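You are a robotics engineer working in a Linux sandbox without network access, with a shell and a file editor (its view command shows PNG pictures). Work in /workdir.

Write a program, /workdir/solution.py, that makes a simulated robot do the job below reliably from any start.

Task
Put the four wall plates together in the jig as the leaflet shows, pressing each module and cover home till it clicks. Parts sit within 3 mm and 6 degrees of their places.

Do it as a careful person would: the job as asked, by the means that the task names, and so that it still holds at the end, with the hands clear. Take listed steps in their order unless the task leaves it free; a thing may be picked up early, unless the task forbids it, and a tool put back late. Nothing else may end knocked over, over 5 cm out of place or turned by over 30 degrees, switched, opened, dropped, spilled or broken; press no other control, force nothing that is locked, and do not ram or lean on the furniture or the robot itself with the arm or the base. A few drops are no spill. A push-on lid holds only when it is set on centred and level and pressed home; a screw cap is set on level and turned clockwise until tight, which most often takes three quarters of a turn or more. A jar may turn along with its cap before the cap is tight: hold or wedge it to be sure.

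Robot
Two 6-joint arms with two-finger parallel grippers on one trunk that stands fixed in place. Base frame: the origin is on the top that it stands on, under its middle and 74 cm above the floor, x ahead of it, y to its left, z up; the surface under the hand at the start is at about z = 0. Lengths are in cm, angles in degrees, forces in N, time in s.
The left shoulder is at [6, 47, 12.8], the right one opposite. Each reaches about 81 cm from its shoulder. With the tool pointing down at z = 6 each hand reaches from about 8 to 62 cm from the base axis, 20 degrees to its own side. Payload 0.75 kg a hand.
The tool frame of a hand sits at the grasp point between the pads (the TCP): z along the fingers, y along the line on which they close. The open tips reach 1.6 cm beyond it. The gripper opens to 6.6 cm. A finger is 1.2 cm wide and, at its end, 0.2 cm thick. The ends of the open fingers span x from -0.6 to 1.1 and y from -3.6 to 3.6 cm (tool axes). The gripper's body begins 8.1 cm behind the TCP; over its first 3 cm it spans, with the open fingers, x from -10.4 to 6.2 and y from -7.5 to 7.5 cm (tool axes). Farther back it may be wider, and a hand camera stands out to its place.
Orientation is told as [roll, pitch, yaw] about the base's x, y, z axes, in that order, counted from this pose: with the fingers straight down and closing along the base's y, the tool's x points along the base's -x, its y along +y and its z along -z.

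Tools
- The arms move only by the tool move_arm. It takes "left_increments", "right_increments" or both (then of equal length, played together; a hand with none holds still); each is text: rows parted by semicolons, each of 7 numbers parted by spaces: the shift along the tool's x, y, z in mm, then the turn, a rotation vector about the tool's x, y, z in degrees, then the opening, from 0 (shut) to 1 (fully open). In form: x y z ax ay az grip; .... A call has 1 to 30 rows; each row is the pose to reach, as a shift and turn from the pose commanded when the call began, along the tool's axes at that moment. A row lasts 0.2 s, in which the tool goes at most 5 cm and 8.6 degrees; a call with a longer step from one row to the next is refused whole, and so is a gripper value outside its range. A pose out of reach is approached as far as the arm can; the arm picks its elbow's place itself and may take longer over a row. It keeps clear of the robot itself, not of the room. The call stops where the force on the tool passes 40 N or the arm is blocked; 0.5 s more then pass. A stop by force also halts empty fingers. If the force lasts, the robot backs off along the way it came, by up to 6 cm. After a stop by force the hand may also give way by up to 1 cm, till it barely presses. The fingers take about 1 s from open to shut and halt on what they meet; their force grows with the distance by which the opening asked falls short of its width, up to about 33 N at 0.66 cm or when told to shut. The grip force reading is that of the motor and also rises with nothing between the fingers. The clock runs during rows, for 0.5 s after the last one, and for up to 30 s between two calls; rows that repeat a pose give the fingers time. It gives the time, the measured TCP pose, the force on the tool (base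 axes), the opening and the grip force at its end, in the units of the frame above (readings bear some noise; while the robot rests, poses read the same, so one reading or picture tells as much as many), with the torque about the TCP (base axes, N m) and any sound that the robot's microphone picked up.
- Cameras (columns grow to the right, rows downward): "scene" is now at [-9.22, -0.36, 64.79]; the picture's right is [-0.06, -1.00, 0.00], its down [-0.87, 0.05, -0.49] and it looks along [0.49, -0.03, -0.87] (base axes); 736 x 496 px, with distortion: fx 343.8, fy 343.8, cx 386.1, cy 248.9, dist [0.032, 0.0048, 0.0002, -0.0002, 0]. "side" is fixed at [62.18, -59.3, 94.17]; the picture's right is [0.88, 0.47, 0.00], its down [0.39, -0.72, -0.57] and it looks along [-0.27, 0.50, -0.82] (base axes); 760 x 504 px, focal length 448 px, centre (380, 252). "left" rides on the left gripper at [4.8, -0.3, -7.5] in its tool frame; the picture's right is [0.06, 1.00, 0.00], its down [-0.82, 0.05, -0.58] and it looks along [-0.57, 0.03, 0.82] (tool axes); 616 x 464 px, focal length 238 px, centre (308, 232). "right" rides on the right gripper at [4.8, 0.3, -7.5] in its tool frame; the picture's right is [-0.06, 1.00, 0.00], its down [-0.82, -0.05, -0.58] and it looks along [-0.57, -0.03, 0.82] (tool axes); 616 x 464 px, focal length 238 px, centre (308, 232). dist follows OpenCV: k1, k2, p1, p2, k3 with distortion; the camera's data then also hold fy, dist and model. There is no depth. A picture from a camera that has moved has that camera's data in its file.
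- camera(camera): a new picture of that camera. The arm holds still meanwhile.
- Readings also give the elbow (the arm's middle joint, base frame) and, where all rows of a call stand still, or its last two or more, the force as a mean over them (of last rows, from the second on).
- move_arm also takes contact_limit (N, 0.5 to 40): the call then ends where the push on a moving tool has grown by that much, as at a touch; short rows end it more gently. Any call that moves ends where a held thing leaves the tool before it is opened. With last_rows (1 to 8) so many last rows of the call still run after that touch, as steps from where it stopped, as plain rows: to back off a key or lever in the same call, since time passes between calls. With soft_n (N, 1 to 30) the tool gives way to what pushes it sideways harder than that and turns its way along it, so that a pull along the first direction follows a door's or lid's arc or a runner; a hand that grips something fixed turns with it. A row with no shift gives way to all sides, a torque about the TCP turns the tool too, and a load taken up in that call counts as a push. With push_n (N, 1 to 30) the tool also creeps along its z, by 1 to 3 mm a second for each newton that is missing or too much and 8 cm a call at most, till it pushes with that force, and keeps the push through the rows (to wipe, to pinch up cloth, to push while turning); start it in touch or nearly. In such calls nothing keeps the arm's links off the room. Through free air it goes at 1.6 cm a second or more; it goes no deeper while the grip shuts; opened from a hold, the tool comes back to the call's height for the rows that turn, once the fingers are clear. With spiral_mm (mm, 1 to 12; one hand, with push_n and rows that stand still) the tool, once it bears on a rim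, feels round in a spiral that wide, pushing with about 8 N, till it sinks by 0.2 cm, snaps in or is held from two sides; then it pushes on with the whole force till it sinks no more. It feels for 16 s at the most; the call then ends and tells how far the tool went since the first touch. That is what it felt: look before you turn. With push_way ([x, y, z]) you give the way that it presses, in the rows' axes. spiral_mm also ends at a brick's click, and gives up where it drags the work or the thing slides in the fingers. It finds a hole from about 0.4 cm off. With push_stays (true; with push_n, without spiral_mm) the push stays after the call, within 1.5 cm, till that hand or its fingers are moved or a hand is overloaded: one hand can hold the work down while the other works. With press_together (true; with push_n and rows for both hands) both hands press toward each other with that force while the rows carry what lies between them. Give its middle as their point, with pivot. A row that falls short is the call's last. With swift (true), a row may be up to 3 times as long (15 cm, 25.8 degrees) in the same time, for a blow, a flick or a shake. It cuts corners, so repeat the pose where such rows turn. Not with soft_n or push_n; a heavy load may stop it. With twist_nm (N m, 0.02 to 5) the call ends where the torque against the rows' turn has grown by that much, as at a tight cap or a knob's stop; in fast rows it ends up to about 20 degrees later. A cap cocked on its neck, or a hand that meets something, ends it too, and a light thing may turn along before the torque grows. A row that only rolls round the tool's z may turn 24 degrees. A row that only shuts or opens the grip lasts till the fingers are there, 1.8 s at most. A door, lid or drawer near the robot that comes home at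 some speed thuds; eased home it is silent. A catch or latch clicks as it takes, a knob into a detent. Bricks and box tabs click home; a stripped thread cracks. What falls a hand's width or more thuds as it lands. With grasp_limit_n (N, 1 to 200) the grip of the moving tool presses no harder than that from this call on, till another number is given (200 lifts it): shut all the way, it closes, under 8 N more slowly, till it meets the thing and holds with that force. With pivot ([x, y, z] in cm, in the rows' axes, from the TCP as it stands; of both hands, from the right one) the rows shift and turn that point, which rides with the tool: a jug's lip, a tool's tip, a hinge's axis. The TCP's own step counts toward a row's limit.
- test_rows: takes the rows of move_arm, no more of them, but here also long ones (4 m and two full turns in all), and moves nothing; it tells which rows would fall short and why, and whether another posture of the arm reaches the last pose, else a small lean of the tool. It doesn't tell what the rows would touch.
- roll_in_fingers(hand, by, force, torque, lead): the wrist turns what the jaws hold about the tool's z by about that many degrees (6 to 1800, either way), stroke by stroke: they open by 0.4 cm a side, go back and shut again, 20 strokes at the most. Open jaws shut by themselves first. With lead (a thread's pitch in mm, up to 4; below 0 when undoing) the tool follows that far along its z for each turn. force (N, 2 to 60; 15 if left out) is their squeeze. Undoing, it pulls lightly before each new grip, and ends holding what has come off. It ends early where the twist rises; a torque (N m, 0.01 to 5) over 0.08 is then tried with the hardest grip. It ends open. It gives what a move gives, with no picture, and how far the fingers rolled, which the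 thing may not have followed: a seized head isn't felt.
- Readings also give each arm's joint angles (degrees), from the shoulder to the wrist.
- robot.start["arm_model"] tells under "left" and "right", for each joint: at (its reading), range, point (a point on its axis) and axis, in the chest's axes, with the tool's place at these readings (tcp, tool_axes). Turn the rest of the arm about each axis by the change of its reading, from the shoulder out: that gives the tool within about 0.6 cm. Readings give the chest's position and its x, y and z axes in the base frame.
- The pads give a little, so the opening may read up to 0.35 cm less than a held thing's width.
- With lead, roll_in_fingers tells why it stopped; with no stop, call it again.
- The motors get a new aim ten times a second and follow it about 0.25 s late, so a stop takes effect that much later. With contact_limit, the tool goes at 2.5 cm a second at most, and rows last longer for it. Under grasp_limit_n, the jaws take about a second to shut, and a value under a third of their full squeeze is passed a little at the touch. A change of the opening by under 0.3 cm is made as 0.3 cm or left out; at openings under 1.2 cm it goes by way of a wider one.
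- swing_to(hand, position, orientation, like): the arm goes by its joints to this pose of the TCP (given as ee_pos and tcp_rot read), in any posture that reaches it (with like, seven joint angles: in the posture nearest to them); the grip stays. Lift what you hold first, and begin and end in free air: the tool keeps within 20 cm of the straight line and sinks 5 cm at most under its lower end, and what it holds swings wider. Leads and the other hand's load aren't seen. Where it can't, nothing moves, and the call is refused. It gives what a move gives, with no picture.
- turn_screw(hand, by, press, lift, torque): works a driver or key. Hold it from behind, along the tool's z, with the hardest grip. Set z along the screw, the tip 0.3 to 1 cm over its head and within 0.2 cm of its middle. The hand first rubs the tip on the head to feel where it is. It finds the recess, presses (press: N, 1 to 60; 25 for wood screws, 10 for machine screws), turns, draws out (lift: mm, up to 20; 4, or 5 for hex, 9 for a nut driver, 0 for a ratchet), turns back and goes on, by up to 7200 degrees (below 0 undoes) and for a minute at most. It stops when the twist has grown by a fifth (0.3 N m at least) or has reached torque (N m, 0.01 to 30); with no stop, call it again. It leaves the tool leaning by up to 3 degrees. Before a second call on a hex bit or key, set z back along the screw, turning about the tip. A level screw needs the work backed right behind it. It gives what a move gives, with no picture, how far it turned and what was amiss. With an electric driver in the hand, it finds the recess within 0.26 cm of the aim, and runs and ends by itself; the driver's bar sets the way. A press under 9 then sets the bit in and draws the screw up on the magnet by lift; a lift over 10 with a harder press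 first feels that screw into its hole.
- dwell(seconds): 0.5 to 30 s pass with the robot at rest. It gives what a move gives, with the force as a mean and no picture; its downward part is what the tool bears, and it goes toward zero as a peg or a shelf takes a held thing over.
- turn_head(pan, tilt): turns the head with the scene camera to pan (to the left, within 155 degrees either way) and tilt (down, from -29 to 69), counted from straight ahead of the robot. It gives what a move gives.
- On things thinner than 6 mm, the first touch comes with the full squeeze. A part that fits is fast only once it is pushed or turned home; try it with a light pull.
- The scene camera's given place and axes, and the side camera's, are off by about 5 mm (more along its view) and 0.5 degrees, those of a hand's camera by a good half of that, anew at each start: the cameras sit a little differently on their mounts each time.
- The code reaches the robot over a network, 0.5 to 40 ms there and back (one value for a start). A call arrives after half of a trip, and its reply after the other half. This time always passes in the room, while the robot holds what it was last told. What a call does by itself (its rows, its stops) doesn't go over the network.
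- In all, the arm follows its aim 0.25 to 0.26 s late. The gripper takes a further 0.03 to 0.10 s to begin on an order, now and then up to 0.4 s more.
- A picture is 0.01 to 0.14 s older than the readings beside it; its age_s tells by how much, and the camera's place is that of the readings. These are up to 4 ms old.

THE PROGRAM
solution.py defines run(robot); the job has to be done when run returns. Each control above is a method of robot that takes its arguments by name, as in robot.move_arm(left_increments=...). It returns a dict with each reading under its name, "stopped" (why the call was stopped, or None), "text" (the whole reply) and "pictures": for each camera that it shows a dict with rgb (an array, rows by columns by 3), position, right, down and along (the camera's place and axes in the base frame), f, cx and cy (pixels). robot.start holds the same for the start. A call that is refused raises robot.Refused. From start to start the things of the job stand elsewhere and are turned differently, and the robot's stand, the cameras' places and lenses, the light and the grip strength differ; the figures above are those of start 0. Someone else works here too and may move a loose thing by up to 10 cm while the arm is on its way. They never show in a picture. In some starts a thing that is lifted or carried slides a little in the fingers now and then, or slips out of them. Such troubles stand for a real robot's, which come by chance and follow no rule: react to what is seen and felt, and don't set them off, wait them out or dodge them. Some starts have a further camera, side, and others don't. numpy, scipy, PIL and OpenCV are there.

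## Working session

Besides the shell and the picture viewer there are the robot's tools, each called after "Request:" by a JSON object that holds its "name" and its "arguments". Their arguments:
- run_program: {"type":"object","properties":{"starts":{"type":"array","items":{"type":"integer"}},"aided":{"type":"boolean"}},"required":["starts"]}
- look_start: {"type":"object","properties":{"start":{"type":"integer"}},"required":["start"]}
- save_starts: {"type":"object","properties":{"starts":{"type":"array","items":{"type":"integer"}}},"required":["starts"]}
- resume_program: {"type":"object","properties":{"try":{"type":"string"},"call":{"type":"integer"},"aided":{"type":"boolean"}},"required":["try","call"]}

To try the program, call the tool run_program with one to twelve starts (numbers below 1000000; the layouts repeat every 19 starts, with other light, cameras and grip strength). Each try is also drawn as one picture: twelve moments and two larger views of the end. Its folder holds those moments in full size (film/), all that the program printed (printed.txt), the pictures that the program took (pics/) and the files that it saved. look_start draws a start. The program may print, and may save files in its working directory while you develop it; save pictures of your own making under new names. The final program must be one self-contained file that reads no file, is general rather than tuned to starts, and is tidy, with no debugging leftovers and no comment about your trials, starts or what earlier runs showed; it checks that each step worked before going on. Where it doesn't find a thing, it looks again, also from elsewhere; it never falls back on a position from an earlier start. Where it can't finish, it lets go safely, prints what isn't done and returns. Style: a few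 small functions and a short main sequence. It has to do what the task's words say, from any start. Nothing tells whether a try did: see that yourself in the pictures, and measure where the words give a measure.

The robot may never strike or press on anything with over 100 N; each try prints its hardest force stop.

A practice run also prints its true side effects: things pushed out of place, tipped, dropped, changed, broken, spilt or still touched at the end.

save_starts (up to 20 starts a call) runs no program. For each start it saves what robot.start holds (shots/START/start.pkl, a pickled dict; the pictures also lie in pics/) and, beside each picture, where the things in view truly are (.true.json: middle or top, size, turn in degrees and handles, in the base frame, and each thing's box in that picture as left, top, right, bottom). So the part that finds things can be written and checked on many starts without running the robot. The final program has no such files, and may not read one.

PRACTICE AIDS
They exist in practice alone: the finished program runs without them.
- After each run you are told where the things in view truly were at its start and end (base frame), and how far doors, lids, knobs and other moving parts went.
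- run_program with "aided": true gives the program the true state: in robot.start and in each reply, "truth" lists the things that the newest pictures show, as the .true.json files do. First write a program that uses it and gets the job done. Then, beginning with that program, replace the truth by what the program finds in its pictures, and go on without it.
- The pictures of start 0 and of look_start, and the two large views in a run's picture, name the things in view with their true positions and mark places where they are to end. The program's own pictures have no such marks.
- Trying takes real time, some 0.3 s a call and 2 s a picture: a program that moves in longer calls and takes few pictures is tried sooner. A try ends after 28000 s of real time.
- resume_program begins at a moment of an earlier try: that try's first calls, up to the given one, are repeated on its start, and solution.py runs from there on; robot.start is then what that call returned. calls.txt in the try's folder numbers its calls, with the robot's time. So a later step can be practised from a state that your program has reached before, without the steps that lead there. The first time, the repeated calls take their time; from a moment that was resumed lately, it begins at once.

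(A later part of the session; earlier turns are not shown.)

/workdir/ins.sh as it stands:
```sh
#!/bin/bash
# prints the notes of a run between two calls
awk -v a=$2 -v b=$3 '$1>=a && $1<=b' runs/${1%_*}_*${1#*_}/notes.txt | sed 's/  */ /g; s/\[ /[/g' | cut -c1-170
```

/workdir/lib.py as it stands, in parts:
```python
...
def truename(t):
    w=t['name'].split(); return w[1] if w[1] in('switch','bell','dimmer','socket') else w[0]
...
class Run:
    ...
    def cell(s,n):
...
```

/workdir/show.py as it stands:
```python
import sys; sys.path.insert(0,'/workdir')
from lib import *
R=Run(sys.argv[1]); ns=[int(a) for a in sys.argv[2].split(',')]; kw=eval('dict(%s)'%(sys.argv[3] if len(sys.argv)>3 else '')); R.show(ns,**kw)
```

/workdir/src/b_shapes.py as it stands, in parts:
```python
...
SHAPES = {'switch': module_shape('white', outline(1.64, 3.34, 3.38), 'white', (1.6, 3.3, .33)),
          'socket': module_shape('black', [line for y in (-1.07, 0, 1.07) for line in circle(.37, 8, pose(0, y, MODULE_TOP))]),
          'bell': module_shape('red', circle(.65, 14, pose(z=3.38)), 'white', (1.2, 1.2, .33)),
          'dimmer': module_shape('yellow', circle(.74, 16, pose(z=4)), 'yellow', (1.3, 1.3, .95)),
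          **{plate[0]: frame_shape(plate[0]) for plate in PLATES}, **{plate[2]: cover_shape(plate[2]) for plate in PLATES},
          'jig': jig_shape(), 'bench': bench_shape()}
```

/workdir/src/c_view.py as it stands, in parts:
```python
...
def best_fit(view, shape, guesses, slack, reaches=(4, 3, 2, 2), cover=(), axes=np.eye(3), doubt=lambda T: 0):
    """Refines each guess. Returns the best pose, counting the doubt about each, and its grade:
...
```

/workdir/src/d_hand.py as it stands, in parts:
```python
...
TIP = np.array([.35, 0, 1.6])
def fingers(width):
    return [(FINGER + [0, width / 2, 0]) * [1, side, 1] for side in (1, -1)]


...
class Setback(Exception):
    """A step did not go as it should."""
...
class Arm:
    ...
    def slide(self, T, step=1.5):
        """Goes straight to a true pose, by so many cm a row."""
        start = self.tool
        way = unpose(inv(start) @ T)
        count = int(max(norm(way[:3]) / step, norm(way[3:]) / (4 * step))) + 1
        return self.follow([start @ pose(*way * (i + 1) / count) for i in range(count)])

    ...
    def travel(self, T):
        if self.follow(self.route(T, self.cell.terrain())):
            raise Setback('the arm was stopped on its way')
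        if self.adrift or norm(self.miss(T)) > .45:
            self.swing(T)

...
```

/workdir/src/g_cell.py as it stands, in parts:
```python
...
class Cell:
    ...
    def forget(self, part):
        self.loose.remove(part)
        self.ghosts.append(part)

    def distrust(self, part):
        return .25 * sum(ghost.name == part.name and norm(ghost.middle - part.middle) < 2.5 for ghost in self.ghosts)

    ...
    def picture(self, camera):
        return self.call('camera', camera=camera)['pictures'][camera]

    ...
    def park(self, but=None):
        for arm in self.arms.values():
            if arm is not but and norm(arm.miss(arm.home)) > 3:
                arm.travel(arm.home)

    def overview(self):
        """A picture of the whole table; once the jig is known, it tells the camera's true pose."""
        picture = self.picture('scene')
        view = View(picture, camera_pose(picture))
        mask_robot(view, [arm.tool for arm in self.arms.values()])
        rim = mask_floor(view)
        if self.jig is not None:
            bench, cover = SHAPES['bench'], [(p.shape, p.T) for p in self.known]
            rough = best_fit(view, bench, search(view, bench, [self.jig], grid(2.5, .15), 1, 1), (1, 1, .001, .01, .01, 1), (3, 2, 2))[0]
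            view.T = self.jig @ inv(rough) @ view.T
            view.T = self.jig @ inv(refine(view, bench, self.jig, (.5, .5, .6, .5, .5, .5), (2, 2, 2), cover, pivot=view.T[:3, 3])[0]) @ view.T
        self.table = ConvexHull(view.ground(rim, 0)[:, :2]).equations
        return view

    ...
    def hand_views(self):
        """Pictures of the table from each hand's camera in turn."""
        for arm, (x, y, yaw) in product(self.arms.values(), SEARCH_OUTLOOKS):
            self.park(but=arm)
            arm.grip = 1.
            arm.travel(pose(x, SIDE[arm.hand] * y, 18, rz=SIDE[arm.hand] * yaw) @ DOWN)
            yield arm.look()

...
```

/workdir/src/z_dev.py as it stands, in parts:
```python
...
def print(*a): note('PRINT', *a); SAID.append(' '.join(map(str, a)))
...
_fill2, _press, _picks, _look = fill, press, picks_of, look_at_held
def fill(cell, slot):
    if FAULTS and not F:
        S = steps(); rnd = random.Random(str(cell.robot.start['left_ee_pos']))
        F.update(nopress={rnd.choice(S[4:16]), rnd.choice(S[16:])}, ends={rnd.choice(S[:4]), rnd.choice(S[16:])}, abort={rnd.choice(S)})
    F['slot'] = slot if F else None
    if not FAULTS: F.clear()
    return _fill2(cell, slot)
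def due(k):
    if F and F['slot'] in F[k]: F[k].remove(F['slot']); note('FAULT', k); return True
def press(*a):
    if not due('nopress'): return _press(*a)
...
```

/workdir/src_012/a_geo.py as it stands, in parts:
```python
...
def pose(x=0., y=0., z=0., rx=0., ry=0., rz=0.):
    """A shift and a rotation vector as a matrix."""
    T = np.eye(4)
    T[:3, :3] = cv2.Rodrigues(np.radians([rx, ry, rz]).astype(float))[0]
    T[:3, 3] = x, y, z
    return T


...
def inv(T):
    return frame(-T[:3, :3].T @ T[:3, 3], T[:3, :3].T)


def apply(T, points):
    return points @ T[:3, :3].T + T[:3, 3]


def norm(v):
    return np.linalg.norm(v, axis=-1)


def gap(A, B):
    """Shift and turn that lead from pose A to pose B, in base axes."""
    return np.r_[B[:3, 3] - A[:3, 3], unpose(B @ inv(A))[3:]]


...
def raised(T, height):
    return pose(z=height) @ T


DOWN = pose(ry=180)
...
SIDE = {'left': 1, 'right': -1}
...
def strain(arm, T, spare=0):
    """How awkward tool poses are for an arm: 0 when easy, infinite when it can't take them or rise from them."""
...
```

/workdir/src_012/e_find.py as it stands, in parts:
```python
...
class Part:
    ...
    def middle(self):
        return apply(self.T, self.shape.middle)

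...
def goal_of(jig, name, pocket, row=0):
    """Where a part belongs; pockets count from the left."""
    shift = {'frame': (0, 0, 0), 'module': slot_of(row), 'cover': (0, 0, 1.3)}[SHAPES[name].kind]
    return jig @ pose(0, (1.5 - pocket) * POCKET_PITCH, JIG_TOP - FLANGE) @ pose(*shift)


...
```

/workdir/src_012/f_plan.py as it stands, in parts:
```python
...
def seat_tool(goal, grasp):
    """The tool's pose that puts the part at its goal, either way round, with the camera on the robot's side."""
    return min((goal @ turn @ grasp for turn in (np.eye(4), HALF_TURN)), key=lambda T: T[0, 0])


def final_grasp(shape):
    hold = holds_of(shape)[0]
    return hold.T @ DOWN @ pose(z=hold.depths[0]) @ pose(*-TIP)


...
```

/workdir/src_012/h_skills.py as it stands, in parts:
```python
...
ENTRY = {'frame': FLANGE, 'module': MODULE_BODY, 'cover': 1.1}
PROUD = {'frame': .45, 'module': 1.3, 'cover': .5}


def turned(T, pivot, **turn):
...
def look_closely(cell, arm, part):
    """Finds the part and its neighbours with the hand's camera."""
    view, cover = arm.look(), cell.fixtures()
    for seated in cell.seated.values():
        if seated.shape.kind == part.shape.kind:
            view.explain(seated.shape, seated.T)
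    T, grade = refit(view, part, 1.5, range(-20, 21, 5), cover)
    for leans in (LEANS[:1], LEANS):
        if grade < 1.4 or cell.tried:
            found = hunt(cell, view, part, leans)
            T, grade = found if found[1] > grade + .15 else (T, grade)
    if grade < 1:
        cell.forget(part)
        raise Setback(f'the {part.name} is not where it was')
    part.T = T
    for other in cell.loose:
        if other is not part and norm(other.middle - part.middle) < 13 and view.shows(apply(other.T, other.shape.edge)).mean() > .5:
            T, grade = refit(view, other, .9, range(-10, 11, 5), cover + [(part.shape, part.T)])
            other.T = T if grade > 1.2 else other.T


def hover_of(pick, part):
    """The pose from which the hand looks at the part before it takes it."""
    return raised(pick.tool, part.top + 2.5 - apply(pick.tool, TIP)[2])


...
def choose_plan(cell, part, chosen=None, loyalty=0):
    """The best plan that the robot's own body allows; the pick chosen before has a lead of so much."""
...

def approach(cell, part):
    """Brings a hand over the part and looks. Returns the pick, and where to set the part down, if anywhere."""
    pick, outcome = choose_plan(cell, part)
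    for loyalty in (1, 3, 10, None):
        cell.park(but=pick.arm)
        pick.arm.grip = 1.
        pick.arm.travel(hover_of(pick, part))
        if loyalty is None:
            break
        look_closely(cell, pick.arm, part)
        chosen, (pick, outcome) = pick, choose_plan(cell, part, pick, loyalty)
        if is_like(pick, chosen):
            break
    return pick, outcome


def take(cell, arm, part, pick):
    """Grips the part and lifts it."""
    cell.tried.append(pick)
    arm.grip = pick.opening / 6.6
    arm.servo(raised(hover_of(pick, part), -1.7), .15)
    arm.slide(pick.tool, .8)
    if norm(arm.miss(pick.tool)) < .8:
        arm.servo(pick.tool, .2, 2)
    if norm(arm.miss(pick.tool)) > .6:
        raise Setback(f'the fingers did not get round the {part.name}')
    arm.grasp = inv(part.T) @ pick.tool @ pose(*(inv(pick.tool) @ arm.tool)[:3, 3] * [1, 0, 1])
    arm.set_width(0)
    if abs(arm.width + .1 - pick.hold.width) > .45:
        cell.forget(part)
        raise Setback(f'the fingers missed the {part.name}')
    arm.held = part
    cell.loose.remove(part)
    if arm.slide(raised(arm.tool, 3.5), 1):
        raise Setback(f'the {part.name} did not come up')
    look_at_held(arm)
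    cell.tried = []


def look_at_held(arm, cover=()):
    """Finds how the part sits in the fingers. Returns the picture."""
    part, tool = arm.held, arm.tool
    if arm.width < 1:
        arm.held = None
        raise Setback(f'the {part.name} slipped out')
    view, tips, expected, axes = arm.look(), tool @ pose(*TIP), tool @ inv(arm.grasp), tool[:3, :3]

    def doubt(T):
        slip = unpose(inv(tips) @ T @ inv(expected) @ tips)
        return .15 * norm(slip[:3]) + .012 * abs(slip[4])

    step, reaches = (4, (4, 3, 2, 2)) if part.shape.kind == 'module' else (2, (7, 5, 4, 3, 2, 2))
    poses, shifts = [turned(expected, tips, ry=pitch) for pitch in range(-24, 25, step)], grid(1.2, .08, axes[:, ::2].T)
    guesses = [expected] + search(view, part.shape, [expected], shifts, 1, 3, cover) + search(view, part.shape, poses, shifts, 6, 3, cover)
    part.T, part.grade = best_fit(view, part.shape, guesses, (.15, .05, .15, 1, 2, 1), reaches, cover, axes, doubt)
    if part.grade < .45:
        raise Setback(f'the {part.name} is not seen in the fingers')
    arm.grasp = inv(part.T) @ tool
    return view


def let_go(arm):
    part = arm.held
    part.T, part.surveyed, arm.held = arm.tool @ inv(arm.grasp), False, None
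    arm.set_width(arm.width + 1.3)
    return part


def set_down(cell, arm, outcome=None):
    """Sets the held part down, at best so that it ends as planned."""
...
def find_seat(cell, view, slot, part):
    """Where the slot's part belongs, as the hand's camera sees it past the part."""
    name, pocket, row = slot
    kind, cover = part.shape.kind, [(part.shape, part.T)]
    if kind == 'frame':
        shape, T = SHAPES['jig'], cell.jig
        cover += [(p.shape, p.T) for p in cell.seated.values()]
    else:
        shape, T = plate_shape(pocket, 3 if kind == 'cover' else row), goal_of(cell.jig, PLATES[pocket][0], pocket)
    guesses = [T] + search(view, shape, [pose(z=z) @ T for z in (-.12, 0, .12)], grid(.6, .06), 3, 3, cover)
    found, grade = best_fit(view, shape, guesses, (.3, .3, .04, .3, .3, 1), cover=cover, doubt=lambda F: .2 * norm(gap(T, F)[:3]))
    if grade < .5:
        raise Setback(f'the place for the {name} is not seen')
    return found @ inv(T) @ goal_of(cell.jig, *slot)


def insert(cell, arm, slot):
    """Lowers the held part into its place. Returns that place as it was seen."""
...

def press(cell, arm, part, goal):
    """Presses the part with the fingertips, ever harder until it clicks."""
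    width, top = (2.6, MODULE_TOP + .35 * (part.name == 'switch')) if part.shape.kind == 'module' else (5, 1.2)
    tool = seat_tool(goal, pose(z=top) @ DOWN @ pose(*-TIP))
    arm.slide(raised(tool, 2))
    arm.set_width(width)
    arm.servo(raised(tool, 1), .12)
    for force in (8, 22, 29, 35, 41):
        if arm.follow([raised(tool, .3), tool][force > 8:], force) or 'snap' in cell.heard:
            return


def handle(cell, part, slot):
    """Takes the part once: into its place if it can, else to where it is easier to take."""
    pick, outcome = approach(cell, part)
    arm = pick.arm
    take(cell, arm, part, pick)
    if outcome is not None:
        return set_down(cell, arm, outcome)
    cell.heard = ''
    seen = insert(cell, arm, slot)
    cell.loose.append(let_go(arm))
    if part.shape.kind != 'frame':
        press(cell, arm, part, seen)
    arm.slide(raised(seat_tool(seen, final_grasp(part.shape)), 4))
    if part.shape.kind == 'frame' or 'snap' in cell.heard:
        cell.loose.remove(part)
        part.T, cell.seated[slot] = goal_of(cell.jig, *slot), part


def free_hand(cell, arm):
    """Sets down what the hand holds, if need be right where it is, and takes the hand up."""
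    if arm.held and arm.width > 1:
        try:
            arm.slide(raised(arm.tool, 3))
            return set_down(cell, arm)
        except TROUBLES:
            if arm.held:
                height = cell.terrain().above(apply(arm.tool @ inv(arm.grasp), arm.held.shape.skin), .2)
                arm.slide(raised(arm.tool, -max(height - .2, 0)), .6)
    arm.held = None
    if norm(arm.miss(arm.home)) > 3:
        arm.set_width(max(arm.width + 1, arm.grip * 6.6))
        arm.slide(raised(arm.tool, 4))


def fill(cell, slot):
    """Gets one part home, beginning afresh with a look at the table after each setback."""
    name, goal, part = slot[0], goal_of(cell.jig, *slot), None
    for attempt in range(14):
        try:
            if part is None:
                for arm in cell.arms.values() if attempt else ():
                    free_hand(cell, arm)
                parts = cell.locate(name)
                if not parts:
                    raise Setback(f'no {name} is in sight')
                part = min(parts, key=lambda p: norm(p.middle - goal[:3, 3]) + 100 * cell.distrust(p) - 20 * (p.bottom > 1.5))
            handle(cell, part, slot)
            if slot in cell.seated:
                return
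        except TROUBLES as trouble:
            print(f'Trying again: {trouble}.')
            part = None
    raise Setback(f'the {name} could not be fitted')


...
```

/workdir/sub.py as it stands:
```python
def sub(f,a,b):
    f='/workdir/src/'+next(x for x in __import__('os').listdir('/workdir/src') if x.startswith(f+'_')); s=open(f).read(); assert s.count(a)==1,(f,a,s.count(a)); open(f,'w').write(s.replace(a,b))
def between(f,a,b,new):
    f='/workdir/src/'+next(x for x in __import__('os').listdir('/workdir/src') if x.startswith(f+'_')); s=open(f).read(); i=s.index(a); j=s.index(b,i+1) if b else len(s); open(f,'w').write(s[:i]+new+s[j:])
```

```bash
cat /tmp/bash_jobs.1000/9bb755c63e3e/stdout /tmp/bash_jobs.1000/9bb755c63e3e/stderr; cd /workdir; python3 - <<'E'
import glob,re,collections
C=collections.Counter()
for f in sorted(glob.glob('runs/01[01]_*/notes.txt')):
    k=0
    for l in open(f):
        if '=====' in l: slot=l
        if 'done take' in l: k=0
        if re.match(r'\d+ seat',l): k+=1
        if 'done insert' in l:
            C[k]+=1
            if k>2: print(f[5:18],l.strip(),k,slot.strip())
print(C)
E
```

```text
look switch  169 edge [0.24 0.63 0.85] colour [0.71 0.81 0.94] sum [1.09 1.47 1.78] old [0.13 0.76 1.77] other [0.48 0.95]
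look socket  150 edge [0.48 0.66 0.81] colour [0.76 0.86 0.94] sum [1.36 1.59 1.74] old [1.27 1.41 1.73] other [0.8  0.95]
look bell    33 edge [0.69 0.77 0.85] colour [0.8  0.8  0.88] sum [1.57 1.59 1.73] old [1.52 1.57 1.72] other [-0.51  0.47]
look dimmer  74 edge [0.42 0.77 0.86] colour [0.48 0.53 0.85] sum [1.18 1.36 1.71] old [1.19 1.36 1.69] other [-0.86  0.29]
look grey    24 edge [0.75 0.78 0.89] colour [0.83 0.83 0.99] sum [1.63 1.67 1.88] old [1.63 1.67 1.87] other [-1. -1.]
look orange  19 edge [0.52 0.73 0.97] colour [0.58 0.68 0.83] sum [1.33 1.41 1.79] old [1.31 1.4  1.78] other [-1. -1.]
look teal    27 edge [0.88 0.91 0.96] colour [0.9  0.91 0.96] sum [1.84 1.84 1.91] old [0.66 0.91 1.9 ] other [-1. -1.]
look purple  26 edge [0.84 0.84 0.94] colour [0.83 0.84 0.91] sum [1.77 1.77 1.85] old [1.77 1.77 1.85] other [-1. -1.]
look white   30 edge [0.71 0.71 0.83] colour [0.41 0.54 0.97] sum [1.23 1.42 1.8 ] old [1.   1.34 1.85] other [-1. -1.]
look green   27 edge [0.7  0.73 0.8 ] colour [0.84 0.85 0.96] sum [1.57 1.59 1.77] old [1.74 1.76 1.82] other [-1. -1.]
look blue    16 edge [0.79 0.79 0.83] colour [0.87 0.9  0.96] sum [1.71 1.73 1.79] old [1.71 1.73 1.83] other [-1. -1.]
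look pink    24 edge [0.66 0.7  0.81] colour [0.8  0.81 0.97] sum [1.64 1.65 1.76] old [1.69 1.7  1.8 ] other [-1. -1.]
held switch  398 edge [0.61 0.67 0.84] colour [0.12 0.36 0.8 ] sum [0.81 1.16 1.61] old [0.72 1.05 1.64] other [0.52 0.91]
held socket  308 edge [0.43 0.52 0.8 ] colour [0.53 0.59 0.82] sum [1.03 1.14 1.63] old [1.05 1.35 1.62] other [0.26 0.86]
held bell    78 edge [0.51 0.56 0.81] colour [0.6  0.61 0.72] sum [1.18 1.22 1.51] old [1.23 1.31 1.51] other [-0.35  0.57]
held dimmer  148 edge [0.58 0.61 0.85] colour [0.08 0.32 0.64] sum [0.8  0.94 1.49] old [0.79 1.04 1.47] other [-0.64  0.39]
held grey    58 edge [0.76 0.88 0.92] colour [0.71 0.75 0.94] sum [1.47 1.64 1.87] old [1.47 1.64 1.86] other [-1. -1.]
held orange  51 edge [0.89 0.91 0.95] colour [0.45 0.46 0.63] sum [1.36 1.41 1.57] old [1.28 1.38 1.59] other [-1. -1.]
held teal    68 edge [0.81 0.84 0.92] colour [0.71 0.76 0.89] sum [1.6  1.66 1.79] old [1.54 1.65 1.8 ] other [-1. -1.]
held purple  74 edge [0.69 0.84 0.91] colour [0.69 0.77 0.84] sum [1.38 1.64 1.76] old [1.38 1.55 1.74] other [-1. -1.]
held white   77 edge [0.53 0.58 0.82] colour [0.45 0.69 0.9 ] sum [1.16 1.4  1.69] old [0.81 1.24 1.7 ] other [-1. -1.]
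held green   54 edge [0.54 0.55 0.86] colour [0.73 0.73 0.85] sum [1.29 1.3  1.72] old [1.59 1.63 1.71] other [-1. -1.]
held blue    46 edge [0.57 0.58 0.84] colour [0.68 0.79 0.87] sum [1.38 1.4  1.72] old [1.5  1.56 1.71] other [-1. -1.]
held pink    54 edge [0.5  0.56 0.82] colour [0.75 0.77 0.89] sum [1.36 1.38 1.72] old [1.49 1.5  1.61] other [-1. -1.]
('010_1907', 128, 'look', 'teal', False, True) [ 0.08 -0.99 -1.   -0.92]
('011_2125', 42, 'look', 'grey', False, True) [ 0.03 -0.77 -1.   -0.86]
('011_2119', 61, 'look', 'orange', False, True) [ 0.04 -0.56 -1.   -0.54]
('012_3053', 79, 'look', 'orange', False, True) [ 0.07 -0.43 -1.   -0.36]
('011_2113', 94, 'look', 'teal', False, True) [ 0.23  0.29 -1.    0.51]
('012_3053', 694, 'held', 'dimmer', True, False) [ 0.72  0.08 -0.88  0.79]
('011_2110', 893, 'held', 'switch', True, False) [ 0.69  0.12 -0.61  1.61]
('011_2113', 671, 'held', 'dimmer', True, False) [ 0.65  0.23 -0.83  1.04]
('011_2123', 694, 'held', 'dimmer', True, False) [ 0.59  0.29 -0.83  1.  ]
('010_1917', 655, 'held', 'dimmer', True, False) [ 0.58  0.31 -0.85  1.18]
('010_1907', 784, 'held', 'switch', False, False) [ 0.74  0.17 -0.58  1.79]
('011_2119', 728, 'held', 'switch', False, False) [ 0.69  0.23 -0.53  1.09]
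('011_2125', 673, 'held', 'dimmer', True, False) [ 0.61  0.33 -0.83  1.18]
('012_3051', 705, 'held', 'dimmer', True, False) [ 0.65  0.29 -0.87  1.3 ]
('011_2116', 674, 'held', 'dimmer', True, False) [ 0.64  0.32 -0.82  1.05]
('012_3049', 599, 'held', 'dimmer', True, False) [ 0.6   0.38 -0.85  1.31]
('011_2110', 766, 'held', 'dimmer', True, False) [ 0.6   0.37 -0.85  1.03]
('011_2119', 566, 'held', 'switch', True, False) [ 0.78  0.19 -0.42  1.05]
('010_1907', 696, 'held', 'dimmer', True, False) [ 0.64  0.33 -0.88  1.01]
('012_3058', 717, 'held', 'dimmer', True, False) [ 0.63  0.37 -0.82  1.32]
('012_3053', 247, 'held', 'dimmer', True, False) [ 0.66  0.33 -0.78  1.34]
('011_2119', 365, 'held', 'switch', True, False) [ 0.66  0.36 -0.48  1.46]
('011_2125', 261, 'held', 'dimmer', True, False) [ 0.64  0.39 -0.78  1.32]
('011_2123', 804, 'held', 'switch', True, False) [ 0.69  0.34 -0.52  1.64]
('011_2119', 568, 'held', 'switch', True, False) [ 0.81  0.23 -0.4   1.08]

real	10m18.642s
user	19m40.329s
sys	0m37.823s
010_start1914 456 done insert 3 414 ===== ('bell', 0, 1)
011_start2110 766 done insert 3 719 ===== ('dimmer', 1, 2)
011_start2114 169 done insert 3 126 ===== ('purple', 3, 0)
011_start2117 438 done insert 3 388 ===== ('bell', 0, 1)
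Counter({2: 466, 3: 4})
```

```bash
cd /workdir && cat > /tmp/tr2.py <<'E'
import sys; sys.path.insert(0,'/workdir')
from lib import *
for r in sorted(glob.glob('/workdir/runs/%s_*'%sys.argv[1])):
    R=Run(r); state={}; out=[]
    ev=[(n,t) for n,t,d in R.notes if t.startswith('FAULT') and 'ends' not in t]
    for n in R.files:
        for t in R.log[n-1][2].get('truth') or []:
            k=truename(t)
            if k in ('grey','orange','teal','purple'):
                z=t['centre'][2]; s='in' if abs(z-2.2)<.06 and t['tilt']<2 else 'out'
                if state.get(k)=='in' and s=='out': ev.append((n,f'{k} OUT z{z}'))
                if state.get(k)=='out' and s=='in': ev.append((n,f'{k} back'))
                if s=='in' or k in state: state[k]=s
    sl=[(n,t[6:]) for n,t,d in R.notes if t.startswith('=====')]
    print(r[-4:],' | '.join(f'{n} {t}'+(' '+[s for m,s in sl if m<=n][-1].split("'")[1] if 'FAULT' in t else '') for n,t in sorted(ev)))
E
python3 /tmp/tr2.py 012; python3 /tmp/tr2.py 011; python3 /tmp/tr2.py 010
```

```text
3041 465 FAULT abort socket | 469 orange OUT z3.1 | 497 orange back | 498 FAULT nopress socket | 514 orange OUT z5.8
3042 292 FAULT nopress dimmer | 308 orange OUT z5.5 | 377 orange back | 569 FAULT abort socket | 573 orange OUT z3.2
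3043 274 FAULT nopress dimmer | 288 orange OUT z5.7 | 474 FAULT abort socket | 477 teal OUT z3.1
3046 698 FAULT nopress switch | 709 grey OUT z5.4 | 1162 grey back | 1170 FAULT nopress white | 1266 FAULT abort blue
3047 450 FAULT nopress socket | 472 orange OUT z5.7 | 996 FAULT abort white | 1532 orange back | 1569 FAULT nopress blue
3049 
3051 213 FAULT nopress switch | 223 grey OUT z5.7 | 232 grey back | 618 FAULT abort switch | 621 grey OUT z2.9 | 889 grey back | 932 FAULT nopress green
3052 582 FAULT nopress socket | 595 purple OUT z5.7
3053 567 FAULT nopress socket | 577 purple OUT z5.6 | 586 purple back | 675 FAULT abort dimmer | 678 orange OUT z3.0 | 701 orange back | 948 FAULT nopress pink
3055 376 FAULT nopress socket | 394 teal OUT z5.6 | 473 teal back | 649 FAULT abort socket | 652 orange OUT z2.9 | 725 orange back | 972 orange OUT z4.2 | 977 orange back | 1142 orange OUT z4.3 | 1147 orange back | 1239 orange OUT z4.2 | 1244 orange back | 1246 orange OUT z3.0 | 1251 orange back | 1318 orange OUT z3.7 | 1323 orange back | 1325 orange OUT z2.6 | 1330 orange back | 1332 orange OUT z2.6 | 1337 orange back | 1406 orange OUT z4.3 | 1411 orange back | 1493 orange OUT z4.3 | 1498 orange back
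3057 241 FAULT nopress dimmer | 256 orange OUT z5.6 | 486 orange back | 691 FAULT abort dimmer | 694 orange OUT z3.1 | 1704 orange back | 1747 FAULT nopress blue
3058 229 FAULT nopress switch | 241 grey OUT z5.6 | 248 grey back | 828 FAULT abort switch | 831 purple OUT z3.2 | 879 purple back | 927 FAULT nopress white
2109 
2110 
2111 
2112 
2113 
2114 
2116 
2117 
2119 
2121 67 grey OUT z5.6 | 73 grey back
2123 
2125 
1901 
1906 
1907 
1909 
1911 
1912 
1913 
1914 
1915 
1916 
1917 
1918 
```

```bash
cd /workdir && cat > /tmp/p1.py <<'E'
import sys,re; sys.path.insert(0,'/workdir')
from lib import *
out=[]
for r in sorted(glob.glob('/workdir/runs/01[01]_*')):
    R=Run(r); N=[(n,t,d) for n,t,d in R.notes if t!='fit']
    for i,(n,t,d) in enumerate(N):
        if t.startswith('====='): slot=eval(t[6:]); kind=SHAPES[slot[0]].kind
        if t.startswith('seat'): dz=float(re.findall(r'\[(.*)\]',t)[0].split()[2])
        if t.startswith('held') and N[i-1][1].startswith('  slide') and (N[i+1][1].startswith('done insert') or (N[i+1][1].startswith('  slide') and not N[i+1][1].startswith('seat') and any(x[1].startswith('seat') for x in N[i-6:i]))):
            top=float(t.split()[3]); g=Part(slot[0],goal_of(np.eye(4),*slot)).top+dz
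            s=N[i-1][2]; miss=apply(s['target'],TIP)[2]-apply(s['tool'],TIP)[2]
            tr=[x['centre'][2] for x in R.log[n-1][2]['truth'] if truename(x)==slot[0] and norm(np.array(x['centre'])-apply(s['tool'],TIP))<2]
            out.append((r[-4:],n,slot[0],kind,N[i+1][1].startswith('done'),top-g,.05-miss,float(t.split()[5]),tr[0]-Part(slot[0],goal_of(np.eye(4),*slot)).middle[2] if tr else np.nan))
for k in('frame','module','cover'):
    A=np.array([o[5:] for o in out if o[3]==k and o[4]]); print(k,len(A),'seen',np.percentile(A[:,0],[0,5,50,95,100]),'tool',np.percentile(A[:,1],[0,5,50,95,100]),'grade',np.percentile(A[:,2],[0,5,50]),'true',np.nanpercentile(A[:,3],[0,5,50,95,100]))
for o in out:
    if not o[4] or o[5]>{'module':.95,'frame':.3,'cover':.35}[o[3]]: print(o[:5],np.array(o[5:]))
E
python3 /tmp/p1.py
```

```text
frame 96 seen [-0.09 -0.04  0.05  0.27  0.45] tool [-0.09 -0.05  0.04  0.26  0.44] grade [1.4  1.45 1.71] true [0.  0.  0.1 0.3 0.4]
module 282 seen [0.39 0.47 0.63 0.74 0.83] tool [0.39 0.48 0.6  0.69 0.85] grade [0.72 1.05 1.48] true [0.5  0.57 0.61 0.71 0.81]
cover 92 seen [-0.03  0.04  0.11  0.23  0.31] tool [-0.04  0.04  0.09  0.21  0.23] grade [1.43 1.57 1.72] true [0.1 0.1 0.1 0.2 0.2]
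('1912', 165, 'purple', 'frame', True) [0.45 0.44 1.63 0.4 ]
('1914', 451, 'bell', 'module', False) [1.98 1.9  1.46 2.01]
('2110', 759, 'dimmer', 'module', False) [1.96 1.84 1.19 1.9 ]
('2111', 83, 'orange', 'frame', True) [0.33 0.3  1.4  0.4 ]
('2114', 164, 'purple', 'frame', False) [0.53 0.14 1.64 0.4 ]
('2117', 431, 'bell', 'module', False) [1.78 1.31 1.48 1.71]
('2121', 175, 'purple', 'frame', True) [0.39 0.36 1.71 0.3 ]
```

```bash
cd /workdir && ./ins.sh 012_3046 312 350 | cut -c1-150 | grep -v "slide\|width\|done"; echo; ./ins.sh 012_3049 108 135 | cut -c1-150 | grep -v "done"; for r in runs/012_*; do grep -A14 "FAULT ends" $r/notes.txt | grep " held " | head -2 | cut -c1-100; done
```

```text
316 held socket top 5.45 grade 1.74 w 4.1 grasp [-0.57 -0. 0.24 0.19 46.62 -0.14]
318 travel left to [42.88 -6.78 5.29] miss [-0.01 0.04 0.09]
319 held socket top 5.28 grade 1.78 w 4.1 grasp [-0.58 -0.01 -0.15 0.14 41.06 -0.17]
320 travel left to [42.91 -6.68 5.55] miss [-0.03 -0.08 0.15]
324 plan socket [43. -6.31 1.53] right cost 0.0 w 4.18 open 5.4 tilt 0 final ()
326 travel left to [25.65 48. 30.4 ] miss [-0.01 -0.04 -0.05]
328 travel right to [43. -6.31 5.56] miss [0.08 0.01 0.08]
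329 hunt 1 [44.77 -4.38 1.97 51.05 -73.63 -79.92] grade 1.38
329 hunt 17 [43.57 -4.06 2.16 104.61 -135.23 10.36] grade 1.82
329 SETBACK in choose_plan no hand can take the socket
329 SETBACK in approach no hand can take the socket
329 PRINT Trying again: no hand can take the socket.
333 travel right to [25.65 -48. 30.4 ] miss [0.12 -0.09 0.04]
334 survey 14 loose 6 seated t 536.2
335 plan socket [19.09 -23.62 1. ] right cost 0.3 w 4.18 open 5.4 tilt 20 [15.5 -16.31 0. 0. 0. 150. ] ()
336 travel right to [19.79 -22.85 4.69] miss [0.07 -0.09 0.09]
338 plan socket [19.15 -23.72 1.03] right cost -0.7 w 4.18 open 5.4 tilt 20 [15.5 -16.31 0. 0. 0. 150. ] ()
345 held socket top 5.63 grade 1.76 w 4.1 grasp [1.36 0. 0.44 0.4 -66.84 -0.46]
347 travel right to [15.11 -16.08 5.04] miss [0.18 0.09 0.01]
348 held socket top 5.76 grade 1.71 w 4.1 grasp [1.22 0.02 0.4 0.66 -61.66 -0.44]
349 travel right to [15.17 -16.12 4.91] miss [0.1 -0.01 -0.1 ]

108 slide left to [25.76 -5.56 2.51] miss [-0.08 -0.02 -0.02] F [5.0, -7.9, 8.0]
109 held teal top 3.29 grade 1.54 w 5.09 grasp [0.04 -0.02 0.05 -0.5 0.01 -0.01]
110 width 6.4 -> 6.38
111 slide left to [25.8 -5.55 6.51] miss [-0. -0. 0.03] F [0.0, 1.2, -4.7]
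111 ===== ('purple', 3, 0)
113 travel left to [25.65 48. 30.4 ] miss [0.01 -0.04 -0.01]
114 survey 17 loose 3 seated t 170.9
115 plan purple [40.37 41.73 1. ] left cost 4.2 w 1.59 open 2.8 tilt 10 [15.5 -21.36 0. 0. 0. -45. ] ()
116 travel left to [40.14 37.63 4.5 ] miss [-0.17 0. -0.04]
118 plan purple [40.32 41.48 0.96] left cost 3.2 w 1.59 open 2.8 tilt 10 [15.5 -21.36 0. 0. 0. -45. ] ()
119 slide left to [39.98 37.39 2.78] miss [-0.03 -0.09 0.03] F [2.7, 0.8, 4.2]
120 slide left to [39.98 37.39 1.27] miss [0.04 -0.11 0.04] F [2.6, 1.7, 3.5]
121 width 0.0 -> 0.0
121 SETBACK in take the fingers missed the purple
121 PRINT Trying again: the fingers missed the purple.
122 width 1.0 -> 0.99
123 slide left to [39.72 37.45 5.03] miss [0.05 0.11 0.03] F [-1.0, -0.5, -5.9]
124 travel left to [25.65 48. 30.4 ] miss [0.03 0.1 -0.05]
125 survey 17 loose 3 seated t 188.2
126 plan purple [42.15 46.82 1. ] left cost 4.2 w 1.59 open 2.8 tilt 10 [15.5 -21.36 0. 0. 0. -45. ] ()
127 travel left to [41.35 42.79 4.5 ] miss [-0.06 -0.01 -0.01]
128 hunt 1 [42.1 46.39 -0.03 -0.19 0.12 78.49] grade 1.78
128 hunt 17 [42.1 46.39 -0.03 -0.19 0.12 78.49] grade 1.78
129 plan purple [42.09 46.39 0.98] left cost 3.2 w 1.59 open 2.8 tilt 10 [15.5 -21.36 0. 0. 0. -45. ] ()
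130 slide left to [41.28 42.37 2.79] miss [-0. -0.04 0.04] F [0.9, 0.7, 4.5]
131 slide left to [41.28 42.37 1.29] miss [-0.04 -0.04 0.04] F [1.8, -0.3, 3.4]
132 width 0.0 -> 1.48
133 slide left to [41.26 42.43 4.69] miss [0.08 -0.01 -0.02] F [-0.9, 0.1, -5.1]
133 FAULT ends
134 held purple top 5.50 grade 1.38 w 1.48 grasp [-3.76 0.03 0.04 -7.65 -7.94 -89.65]
53 held grey top 5.51 grade 1.64 w 1.47 grasp [  4.48   0.31   0.03   0.35   0.47 -90.  ]
55 held grey top 4.58 grade 1.69 w 1.47 grasp [  4.48   0.31   0.02   0.3    0.47 -89.97]
49 held grey top 5.53 grade 1.61 w 1.49 grasp [ -3.75   0.28   0.07   0.13  -0.33 -89.96]
51 held grey top 4.45 grade 1.64 w 1.49 grasp [ -3.75   0.28   0.07   0.06  -0.29 -89.95]
100 held teal top 5.44 grade 1.62 w 1.49 grasp [-3.76 -0.24  0.1  -0.14  0.42 89.76]
102 held teal top 4.46 grade 1.63 w 1.49 grasp [-3.76 -0.26  0.1  -0.22  0.61 89.81]
159 held purple top 5.36 grade 1.57 w 1.48 grasp [ -3.75   0.19  -0.05  15.69 -16.36  88.72]
162 held purple top 4.45 grade 1.59 w 1.48 grasp [ -3.76   0.18  -0.06  15.48 -16.08  88.72]
86 held orange top 5.46 grade 1.53 w 1.51 grasp [  4.46   0.32   0.13   0.34   0.6  -89.8 ]
88 held orange top 4.26 grade 1.45 w 1.51 grasp [  4.46   0.34   0.13   0.45   0.7  -89.65]
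134 held purple top 5.50 grade 1.38 w 1.48 grasp [ -3.76   0.03   0.04  -7.65  -7.94 -89.65]
137 held purple top 6.41 grade 1.49 w 1.48 grasp [ -3.76   0.04   0.03  -7.59  -7.82 -89.68]
50 held grey top 5.52 grade 1.66 w 1.5 grasp [ 4.47 -0.5   0.14  0.13 -0.08 89.99]
52 held grey top 4.54 grade 1.68 w 1.5 grasp [ -3.77   0.51   0.16  -0.25   0.01 -89.98]
57 held grey top 5.52 grade 1.53 w 1.5 grasp [ 4.46 -0.16  0.14  0.06  0.02 89.98]
59 held grey top 4.49 grade 1.54 w 1.5 grasp [ 4.46 -0.19  0.17 -0.54  0.28 89.91]
92 held orange top 5.43 grade 1.42 w 1.5 grasp [ 4.45 -0.22  0.13  0.24  0.16 89.92]
94 held orange top 4.49 grade 1.36 w 1.5 grasp [ 4.46 -0.22  0.13  0.    0.21 89.9 ]
88 held orange top 5.49 grade 1.39 w 1.48 grasp [  4.45   0.35   0.14   0.58   0.81 -89.76]
90 held orange top 4.48 grade 1.36 w 1.48 grasp [  4.45   0.33   0.12   0.16   0.56 -89.75]
130 held purple top 5.48 grade 1.62 w 1.51 grasp [ -3.75   0.34  -0.02  15.63 -15.75  88.68]
133 held purple top 4.39 grade 1.60 w 1.51 grasp [ -3.75   0.35  -0.04  15.9  -16.05  88.68]
59 held grey top 5.37 grade 1.59 w 1.5 grasp [ -3.76   0.28   0.1    0.45  -0.16 -90.  ]
62 held grey top 4.56 grade 1.47 w 1.5 grasp [ 4.47 -0.3   0.06 -0.32  1.14 89.84]
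```

```bash
cd /workdir && python3 - <<'E'
import sys; sys.path.insert(0,'/workdir')
from lib import *
R=Run('012_3046')
for n in R.files:
    if 300<n<336 or n==max(R.files): print(n,[(t['centre'],t['tilt'],t['yaw']) for t in R.log[n-1][2]['truth'] if truename(t)=='socket' and t['centre'][0]>38 and abs(t['centre'][1])<15])
E
./ins.sh 012_3046 304 324 | cut -c1-140 | grep -v done; python3 show.py 012_3046 316,319,329 "cols=3,crop=(138,70,478,400),scale=1.5"
```

```text
310 [([43.0, -4.1, 1.1], 85, 165.0)]
316 [([43.0, -4.0, 4.4], 85, 165.0)]
319 [([43.2, -6.4, 4.3], 2, -14.0)]
329 [([43.8, -3.7, 1.1], 85, -14.0)]
334 [([43.8, -3.7, 1.1], 85, -14.0)]
1345 []
304 slide right to [43.14 -2.81 4.38] miss [-0. 0.22 0.02] F [-0.4, -2.6, -5.5]
305 plan socket [43. -3.81 1.04] left cost 0.9 w 4.18 open 5.4 tilt 40 [43. -6.31 0. -0. -0. -105. ] ()
307 travel right to [25.65 -48. 30.4 ] miss [0.14 -0.03 0.13]
309 travel left to [43.27 -2.8 4.76] miss [0.19 -0.06 0.06]
311 plan socket [42.88 -4.09 0.88] left cost -0.1 w 4.18 open 5.4 tilt 40 [43. -6.31 0. -0. -0. -105. ] ()
312 slide left to [43.15 -3.08 2.88] miss [-0.07 -0.09 -0.1 ] F [-9.0, 6.9, 1.7]
313 slide left to [43.15 -3.08 0.65] miss [-0.05 -0.09 0.09] F [0.4, -0.6, 3.6]
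314 width 0.0 -> 4.1
315 slide left to [43.12 -2.97 3.95] miss [-0.02 -0.04 0.1 ] F [0.5, -0.5, -5.3]
316 held socket top 5.45 grade 1.74 w 4.1 grasp [-0.57 -0. 0.24 0.19 46.62 -0.14]
318 travel left to [42.88 -6.78 5.29] miss [-0.01 0.04 0.09]
319 held socket top 5.28 grade 1.78 w 4.1 grasp [-0.58 -0.01 -0.15 0.14 41.06 -0.17]
320 travel left to [42.91 -6.68 5.55] miss [-0.03 -0.08 0.15]
321 slide left to [42.91 -6.68 3.05] miss [0.05 -0.08 0.09] F [2.8, -1.5, 3.4]
322 width 5.4 -> 5.4
323 slide left to [42.78 -6.55 6.2 ] miss [-0.1 -0.03 0.05] F [-0.6, 0.2, -5.3]
324 plan socket [43. -6.31 1.53] right cost 0.0 w 4.18 open 5.4 tilt 0 final ()
```

View /workdir/tmp/a.png

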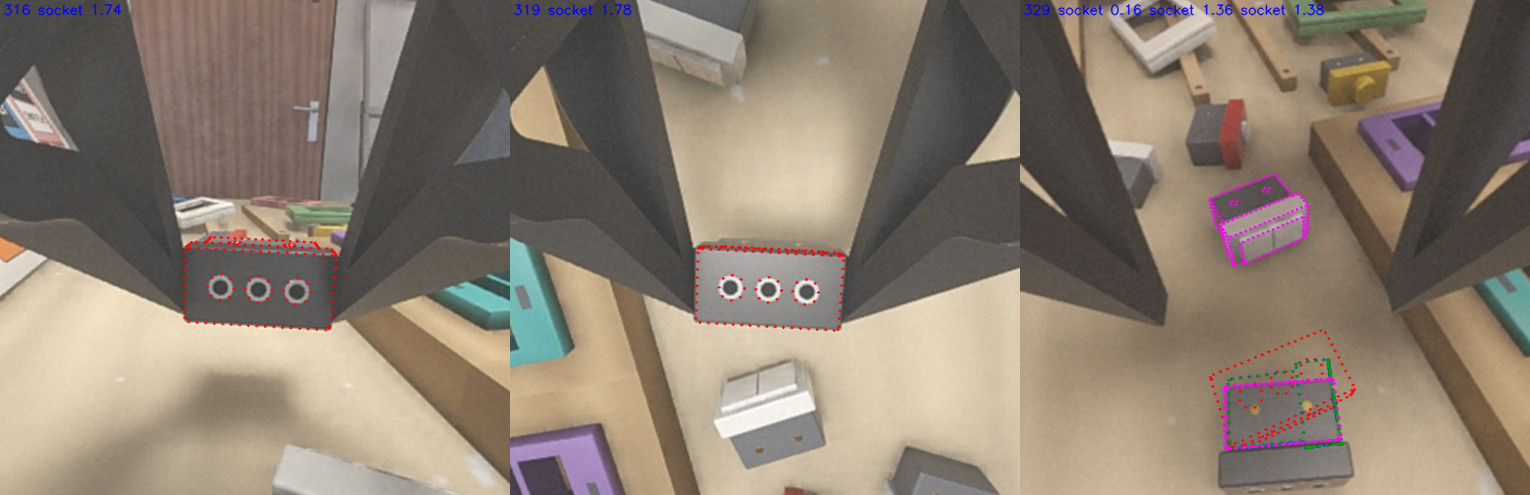

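```bash
cd /workdir && python3 - <<'E'
from sub import *
sub('h',"""    if grade < 1:
        cell.forget(part)""","""    if grade < 1 - cell.distrust(part):
        cell.forget(part)""")
sub('h','''def approach(cell, part):
    """Brings a hand over the part and looks. Returns the pick, and where to set the part down, if anywhere."""
    pick, outcome = choose_plan(cell, part)
    for loyalty in (1, 3, 10, None):
        cell.park(but=pick.arm)
        pick.arm.grip = 1.
        pick.arm.travel(hover_of(pick, part))
''','''def approach(cell, part):
    """Brings a hand over the part and looks. Returns the pick, and where to set the part down, if anywhere."""
    pick, outcome = choose_plan(cell, part)
    for loyalty in (1, 3, 10, None):
        cell.hover(pick.arm, hover_of(pick, part))
''')
sub('g','''            self.park(but=arm)
            arm.grip = 1.
            arm.travel(pose(x, SIDE[arm.hand] * y, 18, rz=SIDE[arm.hand] * yaw) @ DOWN)
''','''            self.hover(arm, pose(x, SIDE[arm.hand] * y, 18, rz=SIDE[arm.hand] * yaw) @ DOWN)
''')
sub('g','''    def overview(self):''','''    def hover(self, arm, T):
        """Takes one hand to this pose, open, and the other one out of its way."""
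        self.park(but=arm)
        arm.grip = 1.
        arm.travel(T)

    def overview(self):''')
sub('h','''    look_at_held(arm)
    cell.tried = []
''','''    look_at_held(arm)
    if part.grade < CLEAR:
        raise Setback(f'the {part.name} is not seen in the fingers')
    cell.tried = []
''')
sub('h','''    """Finds how the part sits in the fingers. Returns the picture."""''','''    """Finds how the part sits in the fingers; where that is not clear, it is taken to sit as before. Returns the picture."""''')
sub('h','''    part.T, part.grade = best_fit(view, part.shape, guesses, (.15, .05, .15, 1, 2, 1), reaches, cover, axes, doubt)
    if part.grade < .45:
        raise Setback(f'the {part.name} is not seen in the fingers')
''','''    T, part.grade = best_fit(view, part.shape, guesses, (.15, .05, .15, 1, 2, 1), reaches, cover, axes, doubt)
    part.T = expected if part.grade < CLEAR else T
''')
sub('h',"""PROUD = {'frame': .45, 'module': 1.3, 'cover': .5}
""","""PROUD = {'frame': .45, 'module': 1.3, 'cover': .5}
CLEAR = .5      # the least grade of a fit that is believed
""")
sub('h',"    if grade < .5:\n        raise Setback(f'the place","    if grade < CLEAR:\n        raise Setback(f'the place")
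between('h','def handle(cell, part, slot):','def free_hand','''def stands_in(part, goal, within):
    """Whether this is a module that stands in its slot. It may not be lifted then, as its frame would come along."""
    shift = (inv(goal) @ part.T)[:3]
    return part.shape.kind == 'module' and norm(shift[:, 3] - [0, 0, .6]) < within and min(abs(shift[0, 0]), shift[2, 2]) > .95


def handle(cell, part, slot):
    """Takes the part one step on: home if it can, else to where it is easier to take."""
    goal, grasp = goal_of(cell.jig, *slot), final_grasp(part.shape)
    arm = min(cell.arms.values(), key=lambda a: strain(a, seat_tool(goal, grasp)))
    if stands_in(part, goal, 2):
        cell.hover(arm, raised(seat_tool(goal, grasp), 4))
        look_closely(cell, arm, part)
    if stands_in(part, goal, .7):
        seen = pose(*gap(goal, part.T)[:2]) @ goal
    else:
        pick, outcome = approach(cell, part)
        arm = pick.arm
        take(cell, arm, part, pick)
        if outcome is not None:
            return set_down(cell, arm, outcome)
        seen = insert(cell, arm, slot)
        cell.loose.append(let_go(arm))
    if part.shape.kind != 'frame':
        press(cell, arm, part, seen)
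    arm.slide(raised(seat_tool(seen, grasp), 4))
    if part.shape.kind == 'frame' or 'snap' in cell.heard:
        cell.loose.remove(part)
        part.T, cell.seated[slot] = goal, part


''')
sub('h','''    name, goal, part = slot[0], goal_of(cell.jig, *slot), None
''','''    name, goal, part, cell.heard = slot[0], goal_of(cell.jig, *slot), None, ''
''')
between('z','def press(*a):',None,'''def press(cell, arm, part, goal):
    if due('lost'): cell.loose.remove(part); raise Setback('fault test: lost')
    if not due('nopress'): return _press(cell, arm, part, goal)
def look_at_held(arm, cover=()):
    global CLEAR
    if len(cover) and due('blind'): CLEAR = 9
    try: return _look(arm, cover)
    finally: CLEAR = .5
_seat = find_seat
def find_seat(*a):
    r = _seat(*a)
    if due('abort'): raise Setback('fault test: abort')
    return r
''')
sub('z',"F.update(nopress={rnd.choice(S[4:16]), rnd.choice(S[16:])}, ends={rnd.choice(S[:4]), rnd.choice(S[16:])}, abort={rnd.choice(S)})","F.update(nopress={rnd.choice(S[4:16]), rnd.choice(S[16:])}, lost={rnd.choice(S[4:16]), rnd.choice(S[16:])}, blind={rnd.choice(S)}, abort={rnd.choice(S)})")
E
sed -n '/^def stands_in/,$p' src/h_skills.py | head -80
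```

```text
def stands_in(part, goal, within):
    """Whether this is a module that stands in its slot. It may not be lifted then, as its frame would come along."""
    shift = (inv(goal) @ part.T)[:3]
    return part.shape.kind == 'module' and norm(shift[:, 3] - [0, 0, .6]) < within and min(abs(shift[0, 0]), shift[2, 2]) > .95


def handle(cell, part, slot):
    """Takes the part one step on: home if it can, else to where it is easier to take."""
    goal, grasp = goal_of(cell.jig, *slot), final_grasp(part.shape)
    arm = min(cell.arms.values(), key=lambda a: strain(a, seat_tool(goal, grasp)))
    if stands_in(part, goal, 2):
        cell.hover(arm, raised(seat_tool(goal, grasp), 4))
        look_closely(cell, arm, part)
    if stands_in(part, goal, .7):
        seen = pose(*gap(goal, part.T)[:2]) @ goal
    else:
        pick, outcome = approach(cell, part)
        arm = pick.arm
        take(cell, arm, part, pick)
        if outcome is not None:
            return set_down(cell, arm, outcome)
        seen = insert(cell, arm, slot)
        cell.loose.append(let_go(arm))
    if part.shape.kind != 'frame':
        press(cell, arm, part, seen)
    arm.slide(raised(seat_tool(seen, grasp), 4))
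    if part.shape.kind == 'frame' or 'snap' in cell.heard:
        cell.loose.remove(part)
        part.T, cell.seated[slot] = goal, part


def free_hand(cell, arm):
    """Sets down what the hand holds, if need be right where it is, and takes the hand up."""
    if arm.held and arm.width > 1:
        try:
            arm.slide(raised(arm.tool, 3))
            return set_down(cell, arm)
        except TROUBLES:
            if arm.held:
                height = cell.terrain().above(apply(arm.tool @ inv(arm.grasp), arm.held.shape.skin), .2)
                arm.slide(raised(arm.tool, -max(height - .2, 0)), .6)
    arm.held = None
    if norm(arm.miss(arm.home)) > 3:
        arm.set_width(max(arm.width + 1, arm.grip * 6.6))
        arm.slide(raised(arm.tool, 4))


def fill(cell, slot):
    """Gets one part home, beginning afresh with a look at the table after each setback."""
    name, goal, part, cell.heard = slot[0], goal_of(cell.jig, *slot), None, ''
    for attempt in range(14):
        try:
            if part is None:
                for arm in cell.arms.values() if attempt else ():
                    free_hand(cell, arm)
                parts = cell.locate(name)
                if not parts:
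                    raise Setback(f'no {name} is in sight')
                part = min(parts, key=lambda p: norm(p.middle - goal[:3, 3]) + 100 * cell.distrust(p) - 20 * (p.bottom > 1.5))
            handle(cell, part, slot)
            if slot in cell.seated:
                return
        except TROUBLES as trouble:
            print(f'Trying again: {trouble}.')
            part = None
    raise Setback(f'the {name} could not be fitted')


def withdraw(cell):
    """Leaves both hands empty and clear of the work."""
    for _ in range(3):
        try:
            for arm in cell.arms.values():
                free_hand(cell, arm)
            return cell.park()
        except TROUBLES as trouble:
            print(f'The hands are not clear yet: {trouble}.')


def run(robot):
```

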